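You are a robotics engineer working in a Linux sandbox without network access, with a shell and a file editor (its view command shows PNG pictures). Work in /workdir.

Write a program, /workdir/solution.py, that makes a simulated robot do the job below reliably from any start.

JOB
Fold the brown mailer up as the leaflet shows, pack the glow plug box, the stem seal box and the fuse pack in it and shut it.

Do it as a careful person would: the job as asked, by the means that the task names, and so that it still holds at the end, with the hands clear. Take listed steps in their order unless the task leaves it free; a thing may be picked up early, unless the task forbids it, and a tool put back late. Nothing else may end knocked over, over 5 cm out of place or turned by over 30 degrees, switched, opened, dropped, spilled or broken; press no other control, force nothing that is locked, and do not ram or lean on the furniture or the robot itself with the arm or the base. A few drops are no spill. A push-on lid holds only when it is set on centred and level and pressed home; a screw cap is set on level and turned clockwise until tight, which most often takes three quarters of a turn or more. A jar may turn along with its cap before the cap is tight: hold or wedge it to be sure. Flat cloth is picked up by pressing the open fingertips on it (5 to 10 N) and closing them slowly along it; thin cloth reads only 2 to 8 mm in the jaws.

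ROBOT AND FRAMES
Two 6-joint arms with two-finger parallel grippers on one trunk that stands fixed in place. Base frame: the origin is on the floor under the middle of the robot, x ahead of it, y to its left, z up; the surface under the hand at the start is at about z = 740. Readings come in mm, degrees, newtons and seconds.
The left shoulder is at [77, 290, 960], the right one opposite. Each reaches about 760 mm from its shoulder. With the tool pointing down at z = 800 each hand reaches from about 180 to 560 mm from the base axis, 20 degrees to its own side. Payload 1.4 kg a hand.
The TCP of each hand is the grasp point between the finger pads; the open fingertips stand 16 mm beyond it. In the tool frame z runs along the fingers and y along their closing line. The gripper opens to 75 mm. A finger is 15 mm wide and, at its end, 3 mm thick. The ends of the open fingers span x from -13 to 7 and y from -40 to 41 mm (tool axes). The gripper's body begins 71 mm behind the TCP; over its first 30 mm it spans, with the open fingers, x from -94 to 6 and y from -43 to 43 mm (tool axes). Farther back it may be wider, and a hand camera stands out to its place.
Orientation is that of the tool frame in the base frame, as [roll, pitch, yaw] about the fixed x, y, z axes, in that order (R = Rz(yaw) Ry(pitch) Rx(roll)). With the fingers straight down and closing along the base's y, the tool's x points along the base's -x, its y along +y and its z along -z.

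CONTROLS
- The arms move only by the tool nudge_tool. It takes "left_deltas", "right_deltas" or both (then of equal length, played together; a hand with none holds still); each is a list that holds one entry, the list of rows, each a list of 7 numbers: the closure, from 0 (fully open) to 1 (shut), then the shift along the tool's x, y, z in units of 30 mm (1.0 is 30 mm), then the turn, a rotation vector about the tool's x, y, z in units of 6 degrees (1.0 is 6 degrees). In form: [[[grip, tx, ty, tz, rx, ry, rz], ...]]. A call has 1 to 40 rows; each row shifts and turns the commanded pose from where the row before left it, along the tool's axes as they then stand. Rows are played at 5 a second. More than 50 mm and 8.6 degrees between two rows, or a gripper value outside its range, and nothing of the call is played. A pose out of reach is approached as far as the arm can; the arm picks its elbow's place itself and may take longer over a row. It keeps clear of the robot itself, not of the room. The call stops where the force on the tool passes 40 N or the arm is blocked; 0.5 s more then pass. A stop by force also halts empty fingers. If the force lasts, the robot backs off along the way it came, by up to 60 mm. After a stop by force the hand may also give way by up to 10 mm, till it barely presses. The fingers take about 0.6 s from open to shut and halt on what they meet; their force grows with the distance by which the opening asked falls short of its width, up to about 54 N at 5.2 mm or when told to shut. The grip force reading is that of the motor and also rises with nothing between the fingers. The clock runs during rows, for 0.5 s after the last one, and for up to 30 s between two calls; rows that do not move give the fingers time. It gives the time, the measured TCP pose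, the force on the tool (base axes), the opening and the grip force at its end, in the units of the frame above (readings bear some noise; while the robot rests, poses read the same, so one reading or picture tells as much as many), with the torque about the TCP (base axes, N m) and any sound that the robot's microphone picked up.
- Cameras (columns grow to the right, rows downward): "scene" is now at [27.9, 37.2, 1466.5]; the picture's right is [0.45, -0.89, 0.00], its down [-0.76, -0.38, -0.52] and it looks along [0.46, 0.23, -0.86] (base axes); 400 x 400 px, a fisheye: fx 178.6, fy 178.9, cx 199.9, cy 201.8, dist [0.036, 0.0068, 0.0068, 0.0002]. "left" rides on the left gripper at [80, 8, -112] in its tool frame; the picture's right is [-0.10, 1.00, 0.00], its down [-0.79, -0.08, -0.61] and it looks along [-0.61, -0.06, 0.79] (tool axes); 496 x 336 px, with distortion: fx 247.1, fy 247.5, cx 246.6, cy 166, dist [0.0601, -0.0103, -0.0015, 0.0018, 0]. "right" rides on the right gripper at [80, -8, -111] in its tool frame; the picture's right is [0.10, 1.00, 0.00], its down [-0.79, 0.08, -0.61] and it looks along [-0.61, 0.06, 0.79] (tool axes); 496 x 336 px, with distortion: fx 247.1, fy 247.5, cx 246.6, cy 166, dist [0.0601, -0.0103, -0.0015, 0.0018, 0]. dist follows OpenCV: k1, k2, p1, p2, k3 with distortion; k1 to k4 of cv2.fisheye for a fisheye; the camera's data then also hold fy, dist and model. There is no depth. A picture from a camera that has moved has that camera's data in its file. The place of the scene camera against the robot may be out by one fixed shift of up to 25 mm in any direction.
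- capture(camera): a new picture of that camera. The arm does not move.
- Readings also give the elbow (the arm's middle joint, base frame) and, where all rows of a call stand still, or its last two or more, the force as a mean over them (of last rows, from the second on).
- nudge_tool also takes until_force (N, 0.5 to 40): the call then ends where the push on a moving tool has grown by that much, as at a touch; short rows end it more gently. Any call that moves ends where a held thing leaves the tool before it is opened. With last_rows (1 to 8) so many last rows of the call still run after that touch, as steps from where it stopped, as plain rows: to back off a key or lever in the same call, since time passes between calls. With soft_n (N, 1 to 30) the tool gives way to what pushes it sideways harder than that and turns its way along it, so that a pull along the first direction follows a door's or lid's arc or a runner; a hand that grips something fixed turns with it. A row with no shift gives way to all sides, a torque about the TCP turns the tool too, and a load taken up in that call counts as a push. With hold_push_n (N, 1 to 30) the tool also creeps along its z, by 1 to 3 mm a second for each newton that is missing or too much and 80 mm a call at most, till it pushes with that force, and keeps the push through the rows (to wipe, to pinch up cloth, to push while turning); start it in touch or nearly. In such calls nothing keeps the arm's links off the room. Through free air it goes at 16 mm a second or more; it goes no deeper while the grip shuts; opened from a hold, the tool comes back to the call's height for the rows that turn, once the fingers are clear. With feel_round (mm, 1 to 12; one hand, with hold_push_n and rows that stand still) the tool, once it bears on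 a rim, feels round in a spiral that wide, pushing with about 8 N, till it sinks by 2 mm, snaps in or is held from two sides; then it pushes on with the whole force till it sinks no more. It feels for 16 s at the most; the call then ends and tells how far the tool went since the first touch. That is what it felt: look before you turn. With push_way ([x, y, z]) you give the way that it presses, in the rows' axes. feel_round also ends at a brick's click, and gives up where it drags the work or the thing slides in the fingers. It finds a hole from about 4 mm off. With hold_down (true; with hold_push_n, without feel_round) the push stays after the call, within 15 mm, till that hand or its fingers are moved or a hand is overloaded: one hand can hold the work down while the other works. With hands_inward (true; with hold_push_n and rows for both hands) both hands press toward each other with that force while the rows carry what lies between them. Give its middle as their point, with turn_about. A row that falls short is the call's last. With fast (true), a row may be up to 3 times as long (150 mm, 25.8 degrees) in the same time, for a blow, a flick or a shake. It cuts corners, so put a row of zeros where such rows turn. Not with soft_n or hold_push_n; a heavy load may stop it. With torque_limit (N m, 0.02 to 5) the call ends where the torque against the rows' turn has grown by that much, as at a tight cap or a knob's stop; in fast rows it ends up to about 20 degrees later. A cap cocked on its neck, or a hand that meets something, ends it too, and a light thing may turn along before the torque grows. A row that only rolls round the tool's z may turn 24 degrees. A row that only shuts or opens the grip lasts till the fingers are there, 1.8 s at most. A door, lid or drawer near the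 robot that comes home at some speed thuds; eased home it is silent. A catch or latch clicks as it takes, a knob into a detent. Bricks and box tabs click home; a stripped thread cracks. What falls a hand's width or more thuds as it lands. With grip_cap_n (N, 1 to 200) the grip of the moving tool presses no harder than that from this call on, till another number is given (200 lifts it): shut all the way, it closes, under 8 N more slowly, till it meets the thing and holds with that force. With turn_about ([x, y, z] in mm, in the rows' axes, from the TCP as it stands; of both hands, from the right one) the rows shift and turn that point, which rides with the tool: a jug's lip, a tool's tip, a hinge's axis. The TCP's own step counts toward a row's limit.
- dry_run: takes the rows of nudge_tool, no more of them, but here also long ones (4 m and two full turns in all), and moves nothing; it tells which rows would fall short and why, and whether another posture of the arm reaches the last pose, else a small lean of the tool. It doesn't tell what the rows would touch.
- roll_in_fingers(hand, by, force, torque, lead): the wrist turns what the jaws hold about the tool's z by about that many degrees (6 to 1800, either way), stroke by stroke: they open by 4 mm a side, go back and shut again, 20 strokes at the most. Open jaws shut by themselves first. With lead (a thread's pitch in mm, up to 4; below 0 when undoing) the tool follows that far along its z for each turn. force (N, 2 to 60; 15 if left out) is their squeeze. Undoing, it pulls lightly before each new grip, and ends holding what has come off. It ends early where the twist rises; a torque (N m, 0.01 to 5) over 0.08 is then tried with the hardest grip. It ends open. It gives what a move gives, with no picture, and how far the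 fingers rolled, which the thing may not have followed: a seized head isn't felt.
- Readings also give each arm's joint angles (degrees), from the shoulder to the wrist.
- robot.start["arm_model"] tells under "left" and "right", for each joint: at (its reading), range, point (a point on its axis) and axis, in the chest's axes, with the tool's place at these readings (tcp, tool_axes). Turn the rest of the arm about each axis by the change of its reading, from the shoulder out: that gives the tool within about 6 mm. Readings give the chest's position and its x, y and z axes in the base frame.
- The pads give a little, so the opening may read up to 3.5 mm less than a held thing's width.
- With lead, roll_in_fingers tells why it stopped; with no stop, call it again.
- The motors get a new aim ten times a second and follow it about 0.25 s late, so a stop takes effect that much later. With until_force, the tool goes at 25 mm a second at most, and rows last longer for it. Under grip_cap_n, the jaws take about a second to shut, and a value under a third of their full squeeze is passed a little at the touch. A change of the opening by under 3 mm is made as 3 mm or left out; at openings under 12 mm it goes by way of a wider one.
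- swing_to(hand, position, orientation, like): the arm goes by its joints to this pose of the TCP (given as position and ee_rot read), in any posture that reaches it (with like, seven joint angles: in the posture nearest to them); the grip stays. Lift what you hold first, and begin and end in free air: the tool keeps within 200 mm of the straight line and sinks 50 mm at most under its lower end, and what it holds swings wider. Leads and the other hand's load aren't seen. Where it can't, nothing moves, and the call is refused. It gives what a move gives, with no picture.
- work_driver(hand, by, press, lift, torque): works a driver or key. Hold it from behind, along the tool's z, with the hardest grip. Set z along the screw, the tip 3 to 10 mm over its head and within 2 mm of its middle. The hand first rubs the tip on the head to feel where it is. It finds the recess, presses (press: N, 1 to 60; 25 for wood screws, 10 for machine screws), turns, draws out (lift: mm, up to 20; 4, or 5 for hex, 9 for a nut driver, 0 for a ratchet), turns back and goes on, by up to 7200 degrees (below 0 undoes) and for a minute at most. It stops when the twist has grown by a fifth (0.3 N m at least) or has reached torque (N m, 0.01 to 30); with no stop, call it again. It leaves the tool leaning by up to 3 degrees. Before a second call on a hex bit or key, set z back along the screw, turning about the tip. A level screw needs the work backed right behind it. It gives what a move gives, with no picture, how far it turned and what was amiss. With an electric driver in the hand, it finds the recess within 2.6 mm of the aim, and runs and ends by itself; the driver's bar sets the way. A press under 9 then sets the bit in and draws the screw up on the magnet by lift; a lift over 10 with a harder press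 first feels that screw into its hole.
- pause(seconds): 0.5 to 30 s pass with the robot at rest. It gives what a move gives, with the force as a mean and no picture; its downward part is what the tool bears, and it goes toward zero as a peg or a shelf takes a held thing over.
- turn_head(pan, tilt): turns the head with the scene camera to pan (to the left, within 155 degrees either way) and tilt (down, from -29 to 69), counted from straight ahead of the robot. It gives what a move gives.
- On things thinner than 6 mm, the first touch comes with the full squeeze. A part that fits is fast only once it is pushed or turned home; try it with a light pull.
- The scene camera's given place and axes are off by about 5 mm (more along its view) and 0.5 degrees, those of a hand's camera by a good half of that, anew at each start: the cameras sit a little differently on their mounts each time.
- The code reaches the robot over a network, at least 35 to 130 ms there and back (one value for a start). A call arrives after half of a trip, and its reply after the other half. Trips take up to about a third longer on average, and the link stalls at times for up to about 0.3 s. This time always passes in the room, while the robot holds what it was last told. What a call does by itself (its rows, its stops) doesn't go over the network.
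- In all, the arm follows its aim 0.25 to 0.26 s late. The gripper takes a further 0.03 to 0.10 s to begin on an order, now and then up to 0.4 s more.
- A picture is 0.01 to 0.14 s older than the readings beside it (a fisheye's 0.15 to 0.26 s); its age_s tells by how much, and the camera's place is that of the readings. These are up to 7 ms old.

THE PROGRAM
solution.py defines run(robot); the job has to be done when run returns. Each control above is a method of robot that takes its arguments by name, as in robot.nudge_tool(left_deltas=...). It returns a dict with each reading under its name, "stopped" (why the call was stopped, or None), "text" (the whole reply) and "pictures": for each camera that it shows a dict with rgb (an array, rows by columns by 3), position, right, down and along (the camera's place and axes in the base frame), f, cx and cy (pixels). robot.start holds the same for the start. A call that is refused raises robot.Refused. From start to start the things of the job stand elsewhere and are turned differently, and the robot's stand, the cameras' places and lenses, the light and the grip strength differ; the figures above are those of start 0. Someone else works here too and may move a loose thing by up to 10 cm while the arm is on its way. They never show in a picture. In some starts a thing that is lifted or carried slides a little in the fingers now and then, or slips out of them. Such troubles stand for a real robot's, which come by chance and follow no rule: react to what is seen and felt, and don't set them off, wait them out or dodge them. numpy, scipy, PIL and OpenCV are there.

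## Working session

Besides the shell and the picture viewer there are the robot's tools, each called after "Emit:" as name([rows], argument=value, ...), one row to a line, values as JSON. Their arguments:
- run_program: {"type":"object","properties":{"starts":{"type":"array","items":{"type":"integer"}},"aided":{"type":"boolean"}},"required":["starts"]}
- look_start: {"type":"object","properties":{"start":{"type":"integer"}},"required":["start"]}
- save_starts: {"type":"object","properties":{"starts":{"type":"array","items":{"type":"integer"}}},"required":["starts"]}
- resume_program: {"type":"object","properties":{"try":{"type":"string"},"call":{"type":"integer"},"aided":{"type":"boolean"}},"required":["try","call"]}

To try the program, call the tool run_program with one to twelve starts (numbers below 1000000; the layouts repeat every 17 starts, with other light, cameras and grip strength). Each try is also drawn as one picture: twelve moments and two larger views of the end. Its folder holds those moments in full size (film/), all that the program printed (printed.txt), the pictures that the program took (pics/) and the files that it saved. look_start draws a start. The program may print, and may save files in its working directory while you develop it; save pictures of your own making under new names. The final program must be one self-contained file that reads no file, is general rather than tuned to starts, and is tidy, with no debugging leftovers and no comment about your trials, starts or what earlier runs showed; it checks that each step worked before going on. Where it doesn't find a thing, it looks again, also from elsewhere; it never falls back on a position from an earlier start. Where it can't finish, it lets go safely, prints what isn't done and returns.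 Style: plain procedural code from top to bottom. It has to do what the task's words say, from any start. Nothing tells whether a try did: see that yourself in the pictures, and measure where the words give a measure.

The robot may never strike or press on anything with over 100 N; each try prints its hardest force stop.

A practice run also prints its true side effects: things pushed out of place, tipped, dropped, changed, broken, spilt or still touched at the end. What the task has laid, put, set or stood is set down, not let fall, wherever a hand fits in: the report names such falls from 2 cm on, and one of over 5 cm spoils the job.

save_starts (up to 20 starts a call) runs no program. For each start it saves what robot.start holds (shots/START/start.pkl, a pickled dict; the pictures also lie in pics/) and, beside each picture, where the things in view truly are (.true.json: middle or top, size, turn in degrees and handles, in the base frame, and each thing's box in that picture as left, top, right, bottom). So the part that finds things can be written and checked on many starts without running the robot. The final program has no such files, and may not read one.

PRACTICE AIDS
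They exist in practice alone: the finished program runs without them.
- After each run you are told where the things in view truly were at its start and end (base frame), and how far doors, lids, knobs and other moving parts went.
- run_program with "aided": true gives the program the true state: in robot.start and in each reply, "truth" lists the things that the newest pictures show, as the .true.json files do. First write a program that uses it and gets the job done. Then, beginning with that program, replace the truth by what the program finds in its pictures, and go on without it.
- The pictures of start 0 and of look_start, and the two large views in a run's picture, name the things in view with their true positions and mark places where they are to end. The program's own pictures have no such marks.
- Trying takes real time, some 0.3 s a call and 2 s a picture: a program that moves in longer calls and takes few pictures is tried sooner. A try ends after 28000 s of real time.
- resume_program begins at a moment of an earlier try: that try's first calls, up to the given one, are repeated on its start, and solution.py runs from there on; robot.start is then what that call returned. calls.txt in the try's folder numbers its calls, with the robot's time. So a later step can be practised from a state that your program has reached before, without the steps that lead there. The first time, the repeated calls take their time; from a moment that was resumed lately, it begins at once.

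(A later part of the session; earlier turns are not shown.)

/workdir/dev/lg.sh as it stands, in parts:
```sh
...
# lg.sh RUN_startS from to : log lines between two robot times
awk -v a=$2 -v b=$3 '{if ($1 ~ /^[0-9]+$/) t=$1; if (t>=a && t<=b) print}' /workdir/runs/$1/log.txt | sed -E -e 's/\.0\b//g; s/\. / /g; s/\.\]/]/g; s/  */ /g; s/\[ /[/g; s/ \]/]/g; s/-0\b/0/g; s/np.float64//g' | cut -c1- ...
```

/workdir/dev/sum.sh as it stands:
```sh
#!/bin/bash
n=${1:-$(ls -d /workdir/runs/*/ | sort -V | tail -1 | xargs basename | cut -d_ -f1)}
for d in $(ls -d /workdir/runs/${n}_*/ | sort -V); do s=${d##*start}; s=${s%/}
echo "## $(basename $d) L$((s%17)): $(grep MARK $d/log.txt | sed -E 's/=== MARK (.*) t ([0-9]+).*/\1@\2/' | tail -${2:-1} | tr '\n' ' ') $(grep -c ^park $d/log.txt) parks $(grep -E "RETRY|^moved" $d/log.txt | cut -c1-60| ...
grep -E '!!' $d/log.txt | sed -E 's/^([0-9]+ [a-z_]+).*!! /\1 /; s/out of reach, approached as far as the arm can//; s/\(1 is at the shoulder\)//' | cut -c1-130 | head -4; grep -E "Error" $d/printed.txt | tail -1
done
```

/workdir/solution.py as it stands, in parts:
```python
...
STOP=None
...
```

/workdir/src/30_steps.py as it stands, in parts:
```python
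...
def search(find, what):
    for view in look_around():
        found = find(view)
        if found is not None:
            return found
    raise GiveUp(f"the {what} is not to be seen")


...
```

Emit:
run_program(starts=[1751,1752,1754,1755,1756,1759,1761,1766], aided=true)

```text
start 1751: the program ran to its end; ended at 776 s after 408 calls; force stops 0; side effects: none; picture: runs/070_start1751/film.png
truly, at the start (base frame, mm): brown mailer middle [425.0, 25.0, 741.0], turned -102.0 degrees; glow plug box middle [462.0, 378.0, 748.0], turned -87.0 degrees; brown mailer inside top [428.0, 24.0, 743.0], turned -102.0 degrees; stem seal box middle [365.0, -343.0, 748.0], turned 170.0 degrees; fuse pack middle [514.0, -360.0, 748.0], turned 35.0 degrees; brown mailer right front ear middle [304.0, -80.0, 741.0], turned to -0.0 degrees (shut 90.0, open 0.0); brown mailer right wall top middle [388.0, -151.0, 741.0], turned to 0.0 degrees (shut 90.0, open 0.0); brown mailer right inner wall middle [380.0, -190.0, 741.0], turned to 0.0 degrees (shut 90.0, open 0.0); brown mailer right outer wall middle [396.0, -112.0, 741.0], turned to 0.0 degrees (shut 90.0, open 0.0); brown mailer front wall middle [329.0, 45.0, 741.0], turned to 0.0 degrees (shut 90.0, open 0.0); brown mailer right back ear middle [493.0, -120.0, 741.0], turned to 0.0 degrees (shut 90.0, open 0.0); brown mailer left inner wall middle [469.0, 239.0, 741.0], turned to 0.0 degrees (shut 90.0, open 0.0); brown mailer left front ear middle [356.0, 170.0, 741.0], turned to -0.0 degrees (shut 90.0, open 0.0); brown mailer back wall middle [521.0, 5.0, 741.0], turned to -0.0 degrees (shut 90.0, open 0.0); brown mailer left wall top middle [461.0, 201.0, 741.0], turned to 0.0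 degrees (shut 90.0, open 0.0); brown mailer right lid wing middle [591.0, -132.0, 741.0], turned to 0.0 degrees (shut 90.0, open 0.0)
truly, at the end (base frame, mm): brown mailer middle [384.0, -1.0, 741.0], turned -89.0 degrees; glow plug box middle [462.0, 378.0, 748.0], turned -87.0 degrees; brown mailer inside top [388.0, -1.0, 743.0], turned -89.0 degrees; stem seal box middle [402.0, -422.0, 748.0], turned 179.0 degrees; fuse pack middle [514.0, -360.0, 748.0], turned 35.0 degrees; brown mailer left inner wall middle [381.0, 218.0, 742.0], turned to -0.3 degrees (shut 90.0, open 0.0); brown mailer left lid wing middle [462.0, 120.0, 873.0], turned to -1.3 degrees (shut 90.0, open 0.0); brown mailer left outer wall middle [382.0, 139.0, 742.0], turned to 0.5 degrees (shut 90.0, open 0.0); brown mailer left front ear middle [348.0, 99.0, 777.0], turned to 87.8 degrees (shut 90.0, open 0.0); brown mailer right wall top middle [386.0, -101.0, 816.0], turned to 71.3 degrees (shut 90.0, open 0.0)
truly, parts that move: brown mailer right front ear turns from 90 (shut) to 0 (open) degrees: -0 at the start, -3.9 to 164.3 on the way, 89.5 at the end; brown mailer right wall top turns from 90 (shut) to 0 (open) degrees: 0 at the start, -0.1 to 98.6 on the way, 71.3 at the end; brown mailer right inner wall turns from 90 (shut) to 0 (open) degrees: 0 at the start, 0 to 111.8 on the way, 103.4 at the end; brown mailer right outer wall turns from 90 (shut) to 0 (open) degrees: 0 at the start, 0 to 90.8 on the way, 89.6 at the end; brown mailer front wall turns from 90 (shut) to 0 (open) degrees: 0 at the start, -0.2 to 124.9 on the way, 89 at the end; brown mailer right back ear turns from 90 (shut) to 0 (open) degrees: 0 at the start, 0 to 172 on the way, 89.6 at the end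; brown mailer left inner wall turns from 90 (shut) to 0 (open) degrees: 0 at the start, -0.3 to 0.8 on the way, -0.3 at the end; brown mailer left front ear turns from 90 (shut) to 0 (open) degrees: -0 at the start, -0 to 164.5 on the way, 87.8 at the end

start 1752: the program ran to its end; ended at 1394 s after 779 calls; force stops 0; side effects: none; picture: runs/070_start1752/film.png
truly, at the start (base frame, mm): brown mailer middle [351.0, 146.0, 741.0], turned -94.0 degrees; glow plug box middle [550.0, 467.0, 748.0], turned 105.0 degrees; brown mailer inside top [355.0, 146.0, 743.0], turned -94.0 degrees; stem seal box middle [529.0, -115.0, 748.0], turned 175.0 degrees; fuse pack middle [372.0, -223.0, 748.0], turned -124.0 degrees; brown mailer right inner wall middle [335.0, -72.0, 741.0], turned to 0.0 degrees (shut 90.0, open 0.0); brown mailer right wall top middle [338.0, -33.0, 741.0], turned to 0.0 degrees (shut 90.0, open 0.0); brown mailer right outer wall middle [341.0, 6.0, 741.0], turned to -0.0 degrees (shut 90.0, open 0.0); brown mailer right front ear middle [246.0, 26.0, 741.0], turned to -0.0 degrees (shut 90.0, open 0.0); brown mailer right back ear middle [439.0, 12.0, 741.0], turned to 0.0 degrees (shut 90.0, open 0.0); brown mailer front wall middle [254.0, 153.0, 741.0], turned to 0.0 degrees (shut 90.0, open 0.0); brown mailer left front ear middle [264.0, 280.0, 741.0], turned to -0.0 degrees (shut 90.0, open 0.0); brown mailer left outer wall middle [362.0, 286.0, 741.0], turned to 0.0 degrees (shut 90.0, open 0.0); brown mailer right lid wing middle [537.0, 13.0, 741.0], turned to 0.0 degrees (shut 90.0, open 0.0); brown mailer left wall top middle [365.0, 325.0, 741.0], turned to 0.0 degrees (shut 90.0, open 0.0);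 brown mailer back wall middle [449.0, 139.0, 741.0], turned to -0.0 degrees (shut 90.0, open 0.0)
truly, at the end (base frame, mm): brown mailer middle [418.0, 13.0, 741.0], turned -91.0 degrees; glow plug box middle [424.0, 5.0, 768.0], turned -93.0 degrees; stem seal box middle [419.0, 37.0, 751.0], turned 178.0 degrees; fuse pack middle [417.0, -25.0, 751.0], turned 179.0 degrees; brown mailer left wall top middle [419.0, 113.0, 815.0], turned to 90.1 degrees (shut 90.0, open 0.0)
truly, parts that move: brown mailer right inner wall turns from 90 (shut) to 0 (open) degrees: 0 at the start, 0 to 111.8 on the way, 89.8 at the end; brown mailer right wall top turns from 90 (shut) to 0 (open) degrees: 0 at the start, -0.1 to 99.2 on the way, 89.6 at the end; brown mailer right outer wall turns from 90 (shut) to 0 (open) degrees: -0 at the start, -0 to 90.6 on the way, 89.6 at the end; brown mailer right front ear turns from 90 (shut) to 0 (open) degrees: -0 at the start, -3.7 to 165.5 on the way, 89.5 at the end; brown mailer right back ear turns from 90 (shut) to 0 (open) degrees: 0 at the start, 0 to 172 on the way, 89.6 at the end; brown mailer front wall turns from 90 (shut) to 0 (open) degrees: 0 at the start, -0.1 to 123.1 on the way, 89.3 at the end; brown mailer left front ear turns from 90 (shut) to 0 (open) degrees: -0 at the start, -0 to 165.7 on the way, 89.5 at the end; brown mailer left outer wall turns from 90 (shut) to 0 (open) degrees: 0 at the start, -1.3 to 90.3 on the way, 89.6 at the end

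start 1754: the program ran to its end; ended at 1069 s after 596 calls; force stops 0; side effects: none; picture: runs/070_start1754/film.png
truly, at the start (base frame, mm): brown mailer middle [396.0, 10.0, 741.0], turned 49.0 degrees; glow plug box middle [449.0, 433.0, 748.0], turned -152.0 degrees; brown mailer inside top [393.0, 13.0, 743.0], turned 49.0 degrees; stem seal box middle [400.0, -398.0, 748.0], turned -130.0 degrees; fuse pack middle [609.0, -204.0, 748.0], turned -109.0 degrees; brown mailer back wall middle [322.0, 74.0, 741.0], turned to -0.0 degrees (shut 90.0, open 0.0); brown mailer lid middle [249.0, 137.0, 741.0], turned to -0.0 degrees (shut 90.0, open 0.0); brown mailer right back ear middle [406.0, 170.0, 741.0], turned to 0.0 degrees (shut 90.0, open 0.0); brown mailer left wall top middle [279.0, -126.0, 741.0], turned to 0.0 degrees (shut 90.0, open 0.0); brown mailer left inner wall middle [253.0, -156.0, 741.0], turned to 0.0 degrees (shut 90.0, open 0.0); brown mailer right lid wing middle [327.0, 228.0, 741.0], turned to 0.0 degrees (shut 90.0, open 0.0); brown mailer left outer wall middle [305.0, -96.0, 741.0], turned to 0.0 degrees (shut 90.0, open 0.0); brown mailer left front ear middle [386.0, -149.0, 741.0], turned to -0.0 degrees (shut 90.0, open 0.0); brown mailer left back ear middle [240.0, -23.0, 741.0], turned to 0.0 degrees (shut 90.0, open 0.0); brown mailer left lid wing middle [171.0, 47.0, 741.0], turned to 0.0 degrees (shut 90.0, open 0.0); brown mailer tuck flap middle [178.0, 198.0, 741.0], turned to -0.0 degrees (shut 90.0, open 0.0)
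truly, at the end (base frame, mm): brown mailer middle [414.0, 14.0, 741.0], turned -93.0 degrees; glow plug box middle [449.0, 433.0, 748.0], turned -152.0 degrees; brown mailer inside top [418.0, 13.0, 743.0], turned -93.0 degrees; stem seal box middle [463.0, -443.0, 748.0], turned -180.0 degrees; fuse pack middle [587.0, -442.0, 748.0], turned -180.0 degrees; brown mailer left inner wall middle [424.0, 233.0, 742.0], turned to 0.1 degrees (shut 90.0, open 0.0); brown mailer left front ear middle [383.0, 127.0, 777.0], turned to 65.0 degrees (shut 90.0, open 0.0); brown mailer left lid wing middle [482.0, 130.0, 875.0], turned to -1.2 degrees (shut 90.0, open 0.0)
truly, parts that move: brown mailer back wall turns from 90 (shut) to 0 (open) degrees: -0 at the start, -0 to 133.2 on the way, 89.7 at the end; brown mailer lid turns from 90 (shut) to 0 (open) degrees: -0 at the start, -2.2 to 0.2 on the way, 0.1 at the end; brown mailer right back ear turns from 90 (shut) to 0 (open) degrees: 0 at the start, 0 to 172 on the way, 89.6 at the end; brown mailer left wall top turns from 90 (shut) to 0 (open) degrees: 0 at the start, -0.3 to 1.2 on the way, -0 at the end; brown mailer left inner wall turns from 90 (shut) to 0 (open) degrees: 0 at the start, -0.1 to 1.1 on the way, 0.1 at the end; brown mailer right lid wing turns from 90 (shut) to 0 (open) degrees: 0 at the start, 0 to 0.1 on the way, 0 at the end; brown mailer left outer wall turns from 90 (shut) to 0 (open) degrees: 0 at the start, -1.1 to 3.8 on the way, 0 at the end; brown mailer left front ear turns from 90 (shut) to 0 (open) degrees: -0 at the start, -0 to 164.5 on the way, 65 at the end

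start 1755: the program ran to its end; ended at 858 s after 462 calls; force stops 6, the hardest at 56 N; side effects: none; picture: runs/070_start1755/film.png
truly, at the start (base frame, mm): brown mailer middle [512.0, -132.0, 741.0], turned 34.0 degrees; glow plug box middle [556.0, 367.0, 748.0], turned -16.0 degrees; brown mailer inside top [510.0, -128.0, 743.0], turned 34.0 degrees; stem seal box middle [446.0, -417.0, 748.0], turned 22.0 degrees; fuse pack middle [646.0, -327.0, 748.0], turned -59.0 degrees; brown mailer left inner wall middle [331.0, -254.0, 741.0], turned to 0.0 degrees (shut 90.0, open 0.0); brown mailer left wall top middle [363.0, -232.0, 741.0], turned to 0.0 degrees (shut 90.0, open 0.0); brown mailer left outer wall middle [396.0, -210.0, 741.0], turned to -0.0 degrees (shut 90.0, open 0.0); brown mailer left back ear middle [352.0, -123.0, 741.0], turned to 0.0 degrees (shut 90.0, open 0.0); brown mailer left lid wing middle [304.0, -37.0, 741.0], turned to 0.0 degrees (shut 90.0, open 0.0); brown mailer left front ear middle [461.0, -283.0, 741.0], turned to -0.0 degrees (shut 90.0, open 0.0); brown mailer tuck flap middle [351.0, 106.0, 741.0], turned to -0.0 degrees (shut 90.0, open 0.0); brown mailer lid middle [403.0, 30.0, 741.0], turned to -0.0 degrees (shut 90.0, open 0.0); brown mailer back wall middle [457.0, -50.0, 741.0], turned to -0.0 degrees (shut 90.0, open 0.0); brown mailer front wall middle [567.0, -213.0, 741.0], turned to 0.0 degrees (shut 90.0, open 0.0); brown mailer right lid wing middle [502.0, 97.0, 741.0], turned to 0.0 degrees (shut 90.0, open 0.0)
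truly, at the end (base frame, mm): brown mailer middle [388.0, 10.0, 741.0], turned -86.0 degrees; glow plug box middle [556.0, 367.0, 748.0], turned -16.0 degrees; brown mailer inside top [392.0, 10.0, 743.0], turned -86.0 degrees; stem seal box middle [446.0, -417.0, 748.0], turned 22.0 degrees; fuse pack middle [566.0, -383.0, 748.0], turned -2.0 degrees; brown mailer left inner wall middle [375.0, 229.0, 743.0], turned to 0.9 degrees (shut 90.0, open 0.0); brown mailer left front ear middle [337.0, 111.0, 783.0], turned to 81.0 degrees (shut 90.0, open 0.0); brown mailer right wall top middle [397.0, -138.0, 802.0], turned to 58.2 degrees (shut 90.0, open 0.0); brown mailer right inner wall middle [396.0, -118.0, 836.0], turned to 11.3 degrees (shut 90.0, open 0.0); brown mailer left lid wing middle [480.0, 135.0, 869.0], turned to -1.5 degrees (shut 90.0, open 0.0); brown mailer left outer wall middle [379.0, 150.0, 742.0], turned to 0.0 degrees (shut 90.0, open 0.0)
truly, parts that move: brown mailer left inner wall turns from 90 (shut) to 0 (open) degrees: 0 at the start, 0 to 0.9 on the way, 0.9 at the end; brown mailer left wall top turns from 90 (shut) to 0 (open) degrees: 0 at the start, -0.1 to 1.2 on the way, 0.8 at the end; brown mailer left outer wall turns from 90 (shut) to 0 (open) degrees: -0 at the start, -1.1 to 3.6 on the way, 0 at the end; brown mailer left back ear turns from 90 (shut) to 0 (open) degrees: 0 at the start, -0.5 to 166.9 on the way, 68.9 at the end; brown mailer left lid wing turns from 90 (shut) to 0 (open) degrees: 0 at the start, -12.2 to 0.1 on the way, -1.5 at the end; brown mailer left front ear turns from 90 (shut) to 0 (open) degrees: -0 at the start, -0 to 164.5 on the way, 81 at the end; brown mailer tuck flap turns from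 90 (shut) to 0 (open) degrees: -0 at the start, -0 to -0 on the way, 0 at the end; brown mailer lid turns from 90 (shut) to 0 (open) degrees: -0 at the start, -3.1 to 0.1 on the way, -1.3 at the end

start 1756: the program ran to its end; ended at 1195 s after 653 calls; force stops 0; side effects: none; picture: runs/070_start1756/film.png
truly, at the start (base frame, mm): brown mailer middle [423.0, -172.0, 741.0], turned -32.0 degrees; glow plug box middle [373.0, 376.0, 748.0], turned 1.0 degrees; brown mailer inside top [425.0, -168.0, 743.0], turned -32.0 degrees; stem seal box middle [334.0, -398.0, 748.0], turned 159.0 degrees; fuse pack middle [448.0, -514.0, 748.0], turned 59.0 degrees; brown mailer left inner wall middle [237.0, -56.0, 741.0], turned to 0.0 degrees (shut 90.0, open 0.0); brown mailer left wall top middle [270.0, -77.0, 741.0], turned to 0.0 degrees (shut 90.0, open 0.0); brown mailer left back ear middle [366.0, -22.0, 741.0], turned to 0.0 degrees (shut 90.0, open 0.0); brown mailer left outer wall middle [304.0, -98.0, 741.0], turned to 0.0 degrees (shut 90.0, open 0.0); brown mailer left lid wing middle [424.0, 57.0, 741.0], turned to 0.0 degrees (shut 90.0, open 0.0); brown mailer left front ear middle [264.0, -186.0, 741.0], turned to -0.0 degrees (shut 90.0, open 0.0); brown mailer front wall middle [372.0, -255.0, 741.0], turned to 0.0 degrees (shut 90.0, open 0.0); brown mailer back wall middle [475.0, -88.0, 741.0], turned to -0.0 degrees (shut 90.0, open 0.0); brown mailer right front ear middle [481.0, -321.0, 741.0], turned to -0.0 degrees (shut 90.0, open 0.0); brown mailer lid middle [526.0, -6.0, 741.0], turned to -0.0 degrees (shut 90.0, open 0.0); brown mailer right outer wall middle [542.0, -245.0, 741.0], turned to 0.0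 degrees (shut 90.0, open 0.0)
truly, at the end (base frame, mm): brown mailer middle [421.0, 6.0, 741.0], turned -91.0 degrees; glow plug box middle [426.0, 6.0, 768.0], turned -92.0 degrees; stem seal box middle [422.0, 35.0, 751.0], turned 179.0 degrees; fuse pack middle [425.0, -27.0, 751.0], turned 180.0 degrees
truly, parts that move: brown mailer left inner wall turns from 90 (shut) to 0 (open) degrees: 0 at the start, 0 to 111.6 on the way, 89.9 at the end; brown mailer left wall top turns from 90 (shut) to 0 (open) degrees: 0 at the start, -0.1 to 99.2 on the way, 89.6 at the end; brown mailer left back ear turns from 90 (shut) to 0 (open) degrees: 0 at the start, -0.2 to 164.4 on the way, 89.6 at the end; brown mailer left outer wall turns from 90 (shut) to 0 (open) degrees: 0 at the start, -1.2 to 90.3 on the way, 89.6 at the end; brown mailer left lid wing turns from 90 (shut) to 0 (open) degrees: 0 at the start, -3.3 to 172 on the way, 91.5 at the end; brown mailer left front ear turns from 90 (shut) to 0 (open) degrees: -0 at the start, -0 to 165.1 on the way, 89.5 at the end; brown mailer front wall turns from 90 (shut) to 0 (open) degrees: 0 at the start, -0.2 to 124.7 on the way, 89.3 at the end; brown mailer back wall turns from 90 (shut) to 0 (open) degrees: -0 at the start, -0 to 133.2 on the way, 90.7 at the end

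start 1759: the program ran to its end; ended at 1322 s after 743 calls; force stops 0; side effects: none; picture: runs/070_start1759/film.png
truly, at the start (base frame, mm): brown mailer middle [378.0, 36.0, 741.0], turned -103.0 degrees; glow plug box middle [445.0, 345.0, 748.0], turned -122.0 degrees; brown mailer inside top [382.0, 36.0, 743.0], turned -103.0 degrees; stem seal box middle [462.0, -306.0, 748.0], turned 48.0 degrees; fuse pack middle [590.0, -376.0, 748.0], turned -101.0 degrees; brown mailer right wall top middle [337.0, -139.0, 741.0], turned to 0.0 degrees (shut 90.0, open 0.0); brown mailer right inner wall middle [328.0, -177.0, 741.0], turned to 0.0 degrees (shut 90.0, open 0.0); brown mailer right outer wall middle [346.0, -100.0, 741.0], turned to 0.0 degrees (shut 90.0, open 0.0); brown mailer right front ear middle [255.0, -66.0, 741.0], turned to -0.0 degrees (shut 90.0, open 0.0); brown mailer right back ear middle [443.0, -110.0, 741.0], turned to 0.0 degrees (shut 90.0, open 0.0); brown mailer front wall middle [283.0, 59.0, 741.0], turned to 0.0 degrees (shut 90.0, open 0.0); brown mailer back wall middle [474.0, 14.0, 741.0], turned to -0.0 degrees (shut 90.0, open 0.0); brown mailer left inner wall middle [428.0, 250.0, 741.0], turned to 0.0 degrees (shut 90.0, open 0.0); brown mailer right lid wing middle [541.0, -124.0, 741.0], turned to 0.0 degrees (shut 90.0, open 0.0); brown mailer left front ear middle [313.0, 183.0, 741.0], turned to -0.0 degrees (shut 90.0, open 0.0); brown mailer left wall top middle [419.0, 212.0, 741.0], turned to 0.0 degrees (shut 90.0, open 0.0)
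truly, at the end (base frame, mm): brown mailer middle [420.0, 9.0, 741.0], turned -93.0 degrees; glow plug box middle [423.0, 5.0, 768.0], turned 87.0 degrees; stem seal box middle [420.0, 37.0, 751.0], turned -2.0 degrees; fuse pack middle [420.0, -25.0, 751.0], turned -3.0 degrees
truly, parts that move: brown mailer right wall top turns from 90 (shut) to 0 (open) degrees: 0 at the start, 0 to 98.6 on the way, 81.1 at the end; brown mailer right inner wall turns from 90 (shut) to 0 (open) degrees: 0 at the start, 0 to 112.6 on the way, 98.3 at the end; brown mailer right outer wall turns from 90 (shut) to 0 (open) degrees: 0 at the start, 0 to 90.4 on the way, 89.7 at the end; brown mailer right front ear turns from 90 (shut) to 0 (open) degrees: -0 at the start, -3.6 to 165.1 on the way, 89.6 at the end; brown mailer right back ear turns from 90 (shut) to 0 (open) degrees: 0 at the start, 0 to 172 on the way, 89.6 at the end; brown mailer front wall turns from 90 (shut) to 0 (open) degrees: 0 at the start, -0.3 to 126 on the way, 89.3 at the end; brown mailer back wall turns from 90 (shut) to 0 (open) degrees: -0 at the start, -0 to 133.1 on the way, 90.7 at the end; brown mailer left inner wall turns from 90 (shut) to 0 (open) degrees: 0 at the start, 0 to 109.3 on the way, 88.6 at the end

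start 1761: the program ran to its end; ended at 1504 s after 824 calls; force stops 0; side effects: none; picture: runs/070_start1761/film.png
truly, at the start (base frame, mm): brown mailer middle [370.0, -74.0, 741.0], turned 48.0 degrees; brown mailer inside top [367.0, -71.0, 743.0], turned 48.0 degrees; stem seal box middle [257.0, -389.0, 748.0], turned 24.0 degrees; fuse pack middle [392.0, -339.0, 748.0], turned -46.0 degrees; brown mailer lid middle [226.0, 56.0, 741.0], turned to -0.0 degrees (shut 90.0, open 0.0); brown mailer back wall middle [297.0, -8.0, 741.0], turned to -0.0 degrees (shut 90.0, open 0.0); brown mailer left front ear middle [356.0, -234.0, 741.0], turned to -0.0 degrees (shut 90.0, open 0.0); brown mailer right lid wing middle [306.0, 145.0, 741.0], turned to 0.0 degrees (shut 90.0, open 0.0); brown mailer right back ear middle [384.0, 85.0, 741.0], turned to 0.0 degrees (shut 90.0, open 0.0); brown mailer tuck flap middle [157.0, 119.0, 741.0], turned to -0.0 degrees (shut 90.0, open 0.0); brown mailer left wall top middle [249.0, -208.0, 741.0], turned to 0.0 degrees (shut 90.0, open 0.0); brown mailer left back ear middle [213.0, -104.0, 741.0], turned to 0.0 degrees (shut 90.0, open 0.0); brown mailer left outer wall middle [276.0, -178.0, 741.0], turned to 0.0 degrees (shut 90.0, open 0.0); brown mailer left inner wall middle [223.0, -237.0, 741.0], turned to 0.0 degrees (shut 90.0, open 0.0); brown mailer front wall middle [442.0, -140.0, 741.0], turned to 0.0 degrees (shut 90.0, open 0.0); brown mailer right outer wall middle [464.0, 30.0, 741.0], turned to -0.0 degrees (shut 90.0, open 0.0)
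truly, at the end (base frame, mm): 
truly, parts that move: brown mailer lid turns from 90 (shut) to 0 (open) degrees: -0 at the start, -4.2 to 87.4 on the way, 55.5 at the end; brown mailer back wall turns from 90 (shut) to 0 (open) degrees: -0 at the start, -0 to 134 on the way, 91 at the end; brown mailer left front ear turns from 90 (shut) to 0 (open) degrees: -0 at the start, -0 to 164.5 on the way, 89.6 at the end; brown mailer right lid wing turns from 90 (shut) to 0 (open) degrees: 0 at the start, -1 to 172 on the way, 91.7 at the end; brown mailer right back ear turns from 90 (shut) to 0 (open) degrees: 0 at the start, 0 to 172 on the way, 89.6 at the end; brown mailer tuck flap turns from 90 (shut) to 0 (open) degrees: -0 at the start, -0 to 86.2 on the way, 43.6 at the end; brown mailer left wall top turns from 90 (shut) to 0 (open) degrees: 0 at the start, -0.1 to 99.8 on the way, 88.2 at the end; brown mailer left back ear turns from 90 (shut) to 0 (open) degrees: 0 at the start, -0.6 to 162.9 on the way, 89.6 at the end

start 1766: the program ran to its end; ended at 889 s after 479 calls; force stops 0; side effects: none; picture: runs/070_start1766/film.png
truly, at the start (base frame, mm): brown mailer middle [337.0, 103.0, 741.0], turned -85.0 degrees; glow plug box middle [438.0, 470.0, 748.0], turned -118.0 degrees; brown mailer inside top [341.0, 103.0, 743.0], turned -85.0 degrees; stem seal box middle [356.0, -239.0, 748.0], turned -144.0 degrees; fuse pack middle [495.0, -126.0, 748.0], turned -36.0 degrees; brown mailer left outer wall middle [326.0, 242.0, 741.0], turned to 0.0 degrees (shut 90.0, open 0.0); brown mailer left wall top middle [322.0, 282.0, 741.0], turned to 0.0 degrees (shut 90.0, open 0.0); brown mailer left inner wall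 middle [319.0, 321.0, 741.0], turned to 0.0 degrees (shut 90.0, open 0.0); brown mailer left front ear middle [230.0, 222.0, 741.0], turned to -0.0 degrees (shut 90.0, open 0.0); brown mailer left back ear middle [423.0, 238.0, 741.0], turned to 0.0 degrees (shut 90.0, open 0.0); brown mailer right front ear middle [252.0, -32.0, 741.0], turned to -0.0 degrees (shut 90.0, open 0.0); brown mailer right outer wall middle [349.0, -37.0, 741.0], turned to -0.0 degrees (shut 90.0, open 0.0); brown mailer right wall top middle [352.0, -77.0, 741.0], turned to 0.0 degrees (shut 90.0, open 0.0); brown mailer right inner wall middle [356.0, -116.0, 741.0], turned to 0.0 degrees (shut 90.0, open 0.0); brown mailer front wall middle [240.0, 95.0, 741.0], turned to 0.0 degrees (shut 90.0, open 0.0); brown mailer back wall middle [435.0, 111.0, 741.0], turned to -0.0 degrees (shut 90.0, open 0.0)
truly, at the end (base frame, mm): brown mailer middle [349.0, -8.0, 741.0], turned -93.0 degrees; glow plug box middle [438.0, 470.0, 748.0], turned -118.0 degrees; brown mailer inside top [353.0, -8.0, 743.0], turned -93.0 degrees; stem seal box middle [504.0, -379.0, 748.0], turned 180.0 degrees; fuse pack middle [387.0, -419.0, 748.0], turned 0.0 degrees; brown mailer left inner wall middle [362.0, 211.0, 744.0], turned to 1.2 degrees (shut 90.0, open 0.0); brown mailer right wall top middle [340.0, -157.0, 802.0], turned to 39.3 degrees (shut 90.0, open 0.0); brown mailer right inner wall middle [342.0, -123.0, 818.0], turned to 69.4 degrees (shut 90.0, open 0.0); brown mailer right lid wing middle [439.0, -133.0, 870.0], turned to -1.4 degrees (shut 90.0, open 0.0); brown mailer right outer wall middle [342.0, -134.0, 770.0], turned to 51.3 degrees (shut 90.0, open 0.0); brown mailer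 right front ear middle [298.0, -109.0, 783.0], turned to 83.0 degrees (shut 90.0, open 0.0); brown mailer left front ear middle [310.0, 101.0, 783.0], turned to 76.3 degrees (shut 90.0, open 0.0); brown mailer left outer wall middle [358.0, 132.0, 742.0], turned to 0.3 degrees (shut 90.0, open 0.0); brown mailer left lid wing middle [454.0, 105.0, 870.0], turned to -1.4 degrees (shut 90.0, open 0.0)
truly, parts that move: brown mailer left outer wall turns from 90 (shut) to 0 (open) degrees: 0 at the start, -0.9 to 3.2 on the way, 0.3 at the end; brown mailer left wall top turns from 90 (shut) to 0 (open) degrees: 0 at the start, -0.1 to 1.2 on the way, 1.1 at the end; brown mailer left inner wall turns from 90 (shut) to 0 (open) degrees: 0 at the start, 0 to 1.2 on the way, 1.2 at the end; brown mailer left front ear turns from 90 (shut) to 0 (open) degrees: -0 at the start, -0 to 165 on the way, 76.3 at the end; brown mailer left back ear turns from 90 (shut) to 0 (open) degrees: 0 at the start, -0.1 to 169.2 on the way, 70.5 at the end; brown mailer right front ear turns from 90 (shut) to 0 (open) degrees: -0 at the start, -4 to 165.9 on the way, 83 at the end; brown mailer right outer wall turns from 90 (shut) to 0 (open) degrees: -0 at the start, -0 to 90.9 on the way, 51.3 at the end; brown mailer right wall top turns from 90 (shut) to 0 (open) degrees: 0 at the start, -0.1 to 71 on the way, 39.3 at the end
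```

```bash
cd /workdir; dev/sum.sh 070; grep -H "^open" runs/070*/log.txt | sed 's/.*start//; s/np.float64//g'
```

```text
## 070_start1751 L0: gave up@758  1 parks moved [ 356.    0. -103.] [ 376.    4. -101.] RETRY seat 
620 roll_side stopped in row 16 (right hand): LEFT
699 pinch_unde stopped in row 2 (right hand): LEFT
!!! GAVE UP the tabs of the right side do not click in
760 let_go_saf stopped in row 2 (right hand): LEFT
## 070_start1752 L1: shut@1394  3 parks RETRY seat 
766 roll_side stopped in row 16 (right hand): LEFT
774 straddle_s stopped in row 6 (right hand): LEFT
776 move stopped in row 6 (right hand): LEFT
794 pinch_unde stopped in row 3 (right hand): LEFT
## 070_start1754 L3: gave up@1052  2 parks moved [436. -80.  17.] [432. -64.  25.] moved [ 436. -140.   -3.] [ 440. -124.    7.] moved [ 436. -200.  -23.] [ 444. -188.  -15.] moved [ 396. -160.  -43.] [ 416. -172.  -33.] moved [ 356. -120.  -63.] [ 376. -136.  -51.] moved [356. -80. -83.] [364. -96. -73.] moved [ 356.    0. -103.] [360. -20. -95.] 
780 roll_side stopped in row 16 (right hand): LEFT
788 straddle_s stopped in row 8 (right hand): LEFT
802 pinch_unde stopped in row 5 (right hand): LEFT
823 pinch_unde stopped in row 1 (right hand): LEFT
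## 070_start1755 L4: gave up@841  1 parks moved [456. -80.   7.] [468. -88.  15.] moved [436. -60. -13.] [448. -64.  -5.] moved [416. -60. -33.] [432. -64. -21.] moved [376. -20. -53.] [388. -28. -45.] moved [ 356.    0. -103.] [360.  -8. -95.] RETRY seat 
703 roll_side stopped in row 12 (right hand): the force on the tool passed its limit at 47 N (the readings are from after the stop
707 straddle_s stopped in row 8 (right hand): the force on the tool passed its limit at 45 N (the readings are from after the stop
711 straddle_s stopped in row 10 (right hand): the force on the tool passed its limit at 43 N (the readings are from after the sto
714 straddle_s stopped in row 8 (right hand): the force on the tool passed its limit at 56 N (the readings are from after the stop
## 070_start1756 L5: shut@1195  1 parks moved [ 356. -120.  -63.] [ 372. -136.  -53.] moved [336. -80. -83.] [348. -96. -73.] moved [ 356.  -40. -103.] [356. -60. -95.] 
656 roll_side stopped in row 16 (right hand): LEFT
662 straddle_s stopped in row 4 (right hand): LEFT
664 move stopped in row 5 (right hand): LEFT
667 move stopped in row 5 (right hand): LEFT
## 070_start1759 L8: shut@1321  3 parks RETRY seat 
727 roll_side stopped in row 16 (right hand): LEFT
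734 straddle_s stopped in row 6 (right hand): LEFT
766 pinch_unde stopped in row 3 (right hand): LEFT
813 pinch_unde stopped in row 2 (right hand): LEFT
## 070_start1761 L10: gave up@1489  2 parks moved [ 436. -140.   17.] [ 432. -136.   27.] moved [ 436. -200.   -3.] [ 440. -192.    7.] moved [ 436. -200.  -23.] [ 440. -204.  -15.] moved [ 396. -200.  -43.] [ 408. -208.  -35.] moved [ 356. -160.  -63.] [ 368. -172.  -55.] moved [ 356. -100.  -83.] [ 360. -120.  -75.] RETRY shut moved [417.5   3.7 -94. ] [445.5  11.7 -86. ] RETRY shut RETRY shut 
912 straddle_s stopped in row 6 (left hand): LEFT
914 move stopped in row 6 (left hand): LEFT
932 pinch_unde stopped in row 3 (left hand): LEFT
!!! GAVE UP the lid does not stay shut
## 070_start1766 L15: gave up@873  3 parks RETRY seat 
!!! GAVE UP the tabs of the right side do not click in
1752/log.txt:open [(0.0), (0.0)]
1756/log.txt:open [(0.0), (0.0)]
1759/log.txt:open [(0.0), (0.0)]
1761/log.txt:open [(0.35), (0.58)]
1761/log.txt:open [(0.32), (0.84)]
1761/log.txt:open [(0.3), (0.84)]
```

```bash
cd /workdir
f(){ grep -E "^[0-9]+ (clamp|roll|strad|lock|move|pinch_u|seat)" runs/070_start$1/log.txt | awk -v a=$2 -v b=$3 '$1>=a&&$1<=b' | sed -E 's/ !! stopped in row.*LEFT/ L/; s/\. / /g; s/\.\]/]/g; s/ +/ /g; s/!! stopped.*limit/STOP/' | cut -c1-130; }
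echo 1751; f 1751 570 660; echo 1766; f 1766 690 770 | head -24
```

```text
1751
586 clamp_ears l[-76 42 83] e[-1 -1 -1] F[ 0 3 -1] o75 
588 clamp_ears l[-76 44 72] e[-1 0 -4] F[ 2 -2 -12] o75 box(382,-2,-90 z1 t1) B=51 Lbe=88
592 clamp_ears l[-75 -9 72] e[-0 -2 -2] F[ 3 -2 -13] o75 box(382,-2,-90) B=92 F=88 Lbe=93 Lw=-4 lid=-3
593 clamp_ears l[-75 2 74] e[ 0 0 -2] F[ 1 4 -13] o75 B=85 Lbe=94 Lw=-1 lid=-2
594 clamp_ears l[-74 1 73] e[ 1 -1 -1] F[ 1 -1 -13] o75 box(382,-3,-90) B=86 Lfe=89
609 lock_right r[223 -11 28] e[-2 -3 -0] F[-2 -2 3] o0 box(383,-3,-90) B=85 F=89
615 roll_side r[86 -8 96] e[-1 -0 4] F[-11 5 -13] o55 box(383,-2,-90) F=88 Lfe=91 Rbe=97 Rfe=107 Ri=13 Ro=91 Rt=25
620 roll_side r[84 0 44] e[-5 8 7] F[-1 1 -2] o30 box(387,4,-89) B=86 F=89 Lbe=106 Lfe=98 Rbe=92 Rfe=90 Ri=47 Ro=90 Rt=97 L
621 move l[-74 4 72] e[ 1 2 -2] F[ 3 3 -17] o75 r[84 0 42] e[-5 8 5] F[-1 -1 -4] o30 Lbe=108 Lfe=99 Ri=48 Rt=98
623 lock_right l[-75 2 71] e[ 1 -0 -3] F[ 1 2 -14] o60 B=91 F=91 Lbe=105 Lfe=98 Rbe=91 Ri=47 Rt=99
625 straddle_s r[80 -6 14] e[-5 2 2] F[-1 -0 -3] o39 lid=0 Ri=56 Rt=98
627 straddle_s r[93 -5 14] e[-5 3 2] F[ 2 -1 -4] o15 box(387,5,-89) Lbe=106 Lfe=100 Ri=104 Rt=70
629 straddle_s r[95 -6 13] e[-4 2 1] F[ 1 -0 -4] o8 Lbe=107 Rbe=90 Ri=111 Rt=69
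630 straddle_s r[98 -8 13] e[-1 0 1] F[-3 2 -1] o22 Ri=108
633 straddle_s r[97 16 19] e[-3 -2 1] F[ 0 -0 -2] o14 Rt=70
637 pinch_unde r[97 15 15] e[-2 -3 2] F[-0 2 -9] o15 
638 pinch_unde r[99 15 15] e[-1 -3 2] F[ 0 1 -12] o9 box(387,4,-89) Ri=110
640 pinch_unde r[97 17 16] e[-3 -1 2] F[-1 1 -9] o15 Ri=103 Rt=71
641 pinch_unde r[97 17 16] e[-3 -1 2] F[-0 2 -9] o15 
643 pinch_unde r[98 17 16] e[-2 -1 2] F[ -3 4 -10] o10 box(387,5,-89) Ri=109 Rt=69
644 pinch_unde r[97 17 16] e[-2 -1 2] F[-1 2 -7] o16 
645 pinch_unde r[97 17 16] e[-2 -1 2] F[-1 1 -8] o16 Rt=70
647 pinch_unde r[98 17 16] e[-1 -1 2] F[ -3 2 -11] o9 Ri=111 Rt=69
648 pinch_unde r[97 18 16] e[-2 0 3] F[-3 4 -6] o15 Ri=105 Rt=70
649 pinch_unde r[97 18 16] e[-2 0 3] F[-3 3 -5] o15 
651 pinch_unde r[98 18 16] e[-2 0 3] F[-3 3 -8] o8 Lfe=101 Ri=112 Rt=68
652 pinch_unde r[96 19 16] e[-4 1 3] F[-3 2 -7] o16 Ri=103 Rt=71
653 pinch_unde r[96 19 16] e[-4 1 4] F[ -4 5 -13] o16 
655 pinch_unde r[98 19 16] e[-2 1 4] F[ -5 5 -18] o10 Ri=110 Rt=69
656 pinch_unde r[96 19 16] e[-3 1 4] F[ -4 5 -15] o15 box(388,5,-89) Ri=109
657 pinch_unde r[96 19 16] e[-3 1 4] F[ -4 5 -15] o15 
659 pinch_unde r[97 19 16] e[-2 1 4] F[ -4 5 -17] o10 Ri=110
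660 pinch_unde r[96 20 16] e[-3 2 4] F[ -2 3 -14] o16 Ri=109
1766
692 clamp_ears l[-74 41 86] e[ 2 -2 1] F[ 1 -0 -1] o75 box(381,0,-90)
693 clamp_ears l[-73 44 71] e[ 2 2 -5] F[ -1 -2 -11] o75 B=50 Lbe=96
697 clamp_ears l[-71 -8 73] e[ 4 -2 -1] F[ 2 -2 -14] o75 B=91 Lbe=101 Lfe=89 Lw=-4 lid=-3
699 clamp_ears l[-72 4 75] e[ 4 1 -2] F[ 1 3 -12] o75 B=83 Lfe=88 Lw=-1 lid=-2
700 clamp_ears l[-71 4 74] e[ 4 2 -0] F[ 2 -1 -15] o75 F=88 Lbe=99 Lfe=90
715 lock_right r[220 -16 28] e[-5 -8 -0] F[-2 -1 3] o0 box(381,-1,-90) B=80 F=91 lid=-1
721 roll_side r[ 85 -13 97] e[-2 -5 6] F[-11 4 -12] o55 box(381,0,-90) Rbe=94 Rfe=109 Ri=11 Ro=91 Rt=26
725 roll_side r[83 -3 42] e[-6 5 5] F[-3 -1 -6] o30 box(381,5,-90) B=81 Lbe=107 Lfe=98 Rbe=93 Rfe=93 Ri=79 Ro=90 Rt=68
726 lock_right l[-72 5 72] e[ 3 3 -3] F[ 0 3 -13] o59 box(382,5,-90) B=90 Lbe=106 Rbe=92 Rfe=90
729 straddle_s r[81 -8 15] e[-4 -0 3] F[-1 1 -2] o39 Rbe=90 Ri=86 Ro=88 Rt=71
731 straddle_s r[92 -8 12] e[-5 0 -0] F[-1 2 2] o16 box(382,6,-90) Lbe=107 Lfe=99 Ri=107 Ro=90 Rt=68
733 straddle_s r[94 -8 12] e[-5 0 0] F[-1 1 1] o8 Lbe=108 lid=0 Ri=113 Rt=67
734 straddle_s r[93 -7 13] e[-7 1 1] F[-2 2 -2] o22 Ri=105 Rt=64
737 straddle_s r[98 14 18] e[-2 -4 0] F[-0 2 -3] o15 Lbe=109 Lfe=100 Ri=111
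742 pinch_unde r[97 15 15] e[-3 -3 3] F[-0 3 -8] o15 Ri=110 Rt=65
744 pinch_unde r[100 16 15] e[-0 -2 3] F[-2 3 -9] o9 box(383,6,-90) Ri=113 Rt=67
746 pinch_unde r[98 16 16] e[-1 -2 4] F[ 1 0 -0] o15 Ri=110 Rt=66
747 pinch_unde r[98 16 16] e[-1 -2 4] F[1 1 0] o15 
749 pinch_unde r[99 16 16] e[-0 -2 4] F[-1 0 -1] o9 Ri=114 Rt=65
750 pinch_unde r[98 16 16] e[-1 -2 4] F[ 0 0 -0] o15 Ri=112
752 pinch_unde r[98 16 16] e[-1 -2 4] F[0 1 0] o15 Rt=64
753 pinch_unde r[100 16 16] e[-0 -2 4] F[ 0 -0 -1] o8 Ri=115 Rt=65
755 pinch_unde r[99 16 16] e[-1 -2 4] F[-1 1 -1] o15 Ri=113 Rt=64
756 pinch_unde r[99 16 16] e[-1 -2 4] F[ 0 2 -2] o15 
```

```bash
cd /workdir; cat > dev/seat2.py <<'EOF'
import glob,re,sys
for d in sorted(glob.glob('/workdir/runs/'+sys.argv[1])):
    st={};out={}
    for l in open(d+'/log.txt'):
        st.update(re.findall(r' (\w+)=(-?\d+)',l));w=l.split()
        if len(w)<3 or not w[1].startswith(('strad','pinch_u','seat_t','bear_d')): continue
        m=re.search(r'([lr])\[([^\]]*)\] e\[([^\]]*)\] F\[([^\]]*)\] o(\d+)',l);S=m[1].upper()
        if S+'i' not in st or int(st[S+'i'])<30 or ('Lw' in st and int(st['Lw'])>50): continue
        o=out.setdefault(S,dict(s=[],last=None,n=0,BF=(st['B'],st['F'])))
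        c=' CLICK' if 'click' in l else ''
        key=(m[5],st[S+'i'],st[S+'t'])
        if key!=o['last'] or c: o['s'].append(f"o{m[5]}:{st[S+'t']}/{int(st[S+'i'])+int(st[S+'t'])}z{m[2].split()[2].rstrip('.')}f{m[4].split()[2].strip('-.')}{c}")
        o['last']=key;o['BF']=(st['B'],st['F'])
    for S,o in out.items():
        s=o['s'];k=next((i for i,x in enumerate(s) if 'CLICK' in x),None)
        print(d[-4:],S,'BF',*o['BF'],len(s),' '.join(s[2:6]),'..',' '.join(s[max(6,k-3):k+1]+['..']+s[-2:] if k is not None else s[-8:]))
EOF
python3 dev/seat2.py '070*'
```

```text
1751 R BF 91 91 71 o8:69/180z13f4 o22:69/177z13f1 o14:70/178z19f2 o15:70/178z15f9 .. o9:70/180z17f15 o15:72/175z17f12 o9:70/180z16f18 o16:73/174z16f18 o16:72/173z16f19 o9:70/180z16f18 o16:73/174z17f17 o16:72/174z18f0
1752 R BF 91 90 59 o8:69/180z12f0 o22:69/177z13f2 o15:69/177z19f2 o15:70/178z13f10 .. o8:69/180z16f8 o15:69/179z15f13 o9:76/181z14f15 o15:82/180z14f10 CLICK .. o9:90/181z12f18 o15:90/180z13f15
1752 L BF 91 89 22 o9:68/180z11f0 o22:70/178z12f2 o15:70/178z19f2 o15:70/177z14f7 .. o15:69/179z15f2 o8:75/180z15f1 o16:76/179z14f0 o16:81/179z12f11 CLICK .. o8:91/181z13f3 o15:90/179z13f0
1754 R BF 90 91 35 o8:68/180z13f3 o22:69/175z13f1 o16:72/173z18f7 o9:69/180z18f9 .. o15:69/179z16f1 o15:70/179z15f12 o8:71/181z16f11 o15:80/179z15f5 CLICK .. o8:82/180z15f8 o15:82/179z15f1
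1756 R BF 91 91 36 o8:69/181z12f2 o22:72/172z13f1 o16:72/174z17f8 o15:72/174z17f7 .. o15:79/180z15f0 o8:79/180z15f0 o15:79/179z15f0 o15:80/179z14f6 CLICK .. o8:82/181z14f1 o15:81/179z14f0
1756 L BF 91 89 24 o8:68/180z10f1 o22:70/178z11f0 o14:70/178z19f2 o15:70/178z14f8 .. o14:69/178z15f7 o8:75/180z14f6 o15:77/179z14f1 o15:81/180z14f5 CLICK .. o15:90/180z12f14 o14:90/180z14f2
1759 R BF 88 91 63 o8:67/180z12f1 o22:72/174z12f1 o16:72/174z17f10 o9:69/180z17f10 .. o8:76/180z16f1 o16:76/179z16f0 o16:79/179z15f10 o8:81/181z15f8 CLICK .. o8:81/180z16f1 o16:81/179z16f1
1759 L BF 89 89 11 o8:71/180z11f0 o21:77/179z11f0 o15:80/180z18f1 o15:80/179z14f2 CLICK .. .. o8:91/180z12f20 o16:91/179z12f19
1761 R BF 89 83 31 o8:68/180z12f0 o22:66/173z12f1 o15:67/175z17f4 o15:70/175z14f10 .. o15:70/179z15f15 o9:75/180z15f13 o15:78/179z14f9 o15:80/180z13f16 CLICK .. o9:91/181z12f19 o15:91/180z13f15
1761 L BF 89 89 15 o9:69/180z15f6 o22:69/178z13f1 o15:69/178z19f2 o15:70/178z14f9 .. o15:69/179z15f0 o9:70/180z15f1 o15:81/179z14f1 o15:87/181z12f14 o8:90/181z12f15 o16:89/179z14f0 o8:89/180z14f1 o16:88/179z14f0
1766 R BF 91 91 72 o8:67/180z12f1 o22:64/169z13f2 o15:64/175z18f3 o15:65/175z15f8 .. o16:65/176z17f2 o8:66/180z18f4 o15:65/176z18f0 o16:70/176z16f18 o8:69/180z16f18 o15:66/174z18f1 o8:67/180z18f0 o15:65/175z18f0
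```

```bash
cd /workdir; cat > dev/lf.sh <<'EOF'
#!/bin/bash
# lf.sh RUN t0 t1 [regex] compact log
awk -v a=$2 -v b=$3 '$1+0>0{t=$1} t>=a&&t<=b' /workdir/runs/$1/log.txt | grep -E "${4:-.}" | sed -E 's/ !! stopped in row.*LEFT/ L/; s/\. / /g; s/\.\]/]/g; s/ +/ /g; s/\[ /[/g; s/!! stopped.*limit/STOP/; s/ \(the readings.*//' | cut -c1-${W:-150}
EOF
chmod +x dev/lf.sh; echo 1755; dev/lf.sh 070_start1755 655 704; echo 1754; grep -E "MARK first|GAVE" runs/070_start1754/log.txt | cut -c1-150; dev/lf.sh 070_start1754 850 925 | head -24
```

```text
1755
661 hold_front r[51 -78 52] e[1 -2 -0] F[-1 0 -1] o50 
663 hold_front r[50 -77 51] e[0 -1 -1] F[-3 2 -0] o2 box(379,2,-89) B=55 F=73
665 hold_front r[49 -57 55] e[-1 5 1] F[-3 2 -2] o2 box(383,1,-90 z2 t1) F=87
measured [383.1 0.4 -90.1] {'back': 53} 179 of 256
671 clamp_ears l[-76 44 84] e[-0 -1 1] F[-0 0 -2] o75 box(382,1,-90 z2 t1)
673 clamp_ears l[-76 44 71] e[-1 -1 -5] F[-1 -1 -10] o75 B=50 Lbe=90
677 clamp_ears l[-74 -9 72] e[1 -3 -2] F[4 -2 -13] o74 box(382,1,-90 z1 t1) B=92 F=88 Lbe=98 Lfe=88 Lw=-5 lid=-3
678 clamp_ears l[-74 2 74] e[2 -1 -3] F[1 3 -12] o74 B=85 Lbe=99 Lfe=87 Lw=-1 lid=-2
679 clamp_ears l[-73 2 73] e[2 0 -1] F[1 -0 -15] o75 box(383,0,-90) B=84 Lfe=88
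681 release_fr r[51 -67 53] e[0 2 -1] F[-1 1 -0] o46 B=83 F=89
682 release_fr r[63 -67 100] e[-1 3 -2] F[1 0 2] o46 
694 lock_right r[224 -13 28] e[-1 -5 0] F[-1 -2 3] o0 
700 roll_side r[86 -9 96] e[-1 -1 5] F[-10 4 -13] o55 Lfe=89 Rbe=94 Rfe=104 Ri=13 Ro=91 Rt=26
703 roll_side r[66 10 84] e[-23 18 47] F[-7 5 -19] o46 box(394,17,-85) B=86 Lbe=131 Lfe=110 Lw=-7 lid=-1 Rbe=100 Rfe=111 Ri=11 Rt=52 STOP at 47 N
704 move l[-75 6 72] e[0 4 -2] F[3 -4 -13] o74 Lbe=130 Lw=-6
1754
=== MARK first side t 886.5 (391,3,-89) Lfe=77 Rbe=90 B=90 Lbe=86 Rfe=90 Ri=97 Ro=90 Rt=82 F=91 own [391.   2. -90.]
!!! GAVE UP the tabs of the left side do not click in
851 pinch_unde r[101 18 17] e[1 0 3] F[0 -1 -0] o13 box(391,4,-89)
852 pinch_unde r[101 18 17] e[1 0 3] F[0 1 0] o16 
853 pinch_unde r[101 18 17] e[1 0 3] F[1 -1 -0] o16 
855 pinch_unde r[101 18 17] e[1 0 3] F[-0 -1 -0] o8 box(391,3,-89) Rt=70
856 pinch_unde r[101 18 17] e[1 0 3] F[-0 0 -0] o14 Rt=69
858 pinch_unde r[101 18 17] e[1 0 3] F[1 0 1] o14 
859 pinch_unde r[101 18 17] e[1 0 3] F[-0 1 -1] o8 Rt=70
861 pinch_unde r[101 18 16] e[1 0 2] F[1 0 1] o15 Rt=69
862 pinch_unde r[101 18 15] e[1 -0 3] F[-3 5 -12] o15 Ri=109 Rt=70
863 pinch_unde r[101 18 16] e[1 0 3] F[-2 4 -11] o8 Lfe=88 Ri=110 Rt=71
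865 pinch_unde r[100 19 15] e[1 1 2] F[-2 3 -5] o15 Ri=99 Rt=80 heard: click, click
866 pinch_unde r[100 19 15] e[1 1 2] F[-2 3 -5] o15 
868 pinch_unde r[101 19 15] e[1 1 2] F[-4 6 -8] o8 Ri=98 Rt=82
870 pinch_unde r[101 20 15] e[2 2 3] F[-0 -0 -1] o15 Ri=97
871 seat_tabs r[101 19 16] e[1 1 -2] F[-1 -1 2] o15 
872 leave_side r[101 19 28] e[1 1 -1] F[1 -3 2] o30 
874 leave_side r[95 -23 90] e[-4 2 -0] F[3 -2 1] o30 
880 lock_right l[-86 -3 93] e[-1 3 -5] F[-1 -2 2] o60 Lbe=86 Lfe=77 lid=0
measured [390.9 2.2 -89.5] {'back': 88} 46 of 55
=== MARK first side t 886.5 (391,3,-89) Lfe=77 Rbe=90 B=90 Lbe=86 Rfe=90 Ri=97 Ro=90 Rt=82 F=91 own [391 2 -90]
895 hold_front r[57 -65 55] e[-1 -2 1] F[0 -1 -2] o50 
897 hold_front r[57 -64 55] e[-1 -1 1] F[-2 2 -2] o3 box(388,4,-89 z3 t2) F=90
898 hold_front r[58 -61 55] e[0 0 1] F[-3 2 -1] o3 box(412,9,-92)
measured [412.4 8.8 -92.3] {'back': 91} 53 of 92
```

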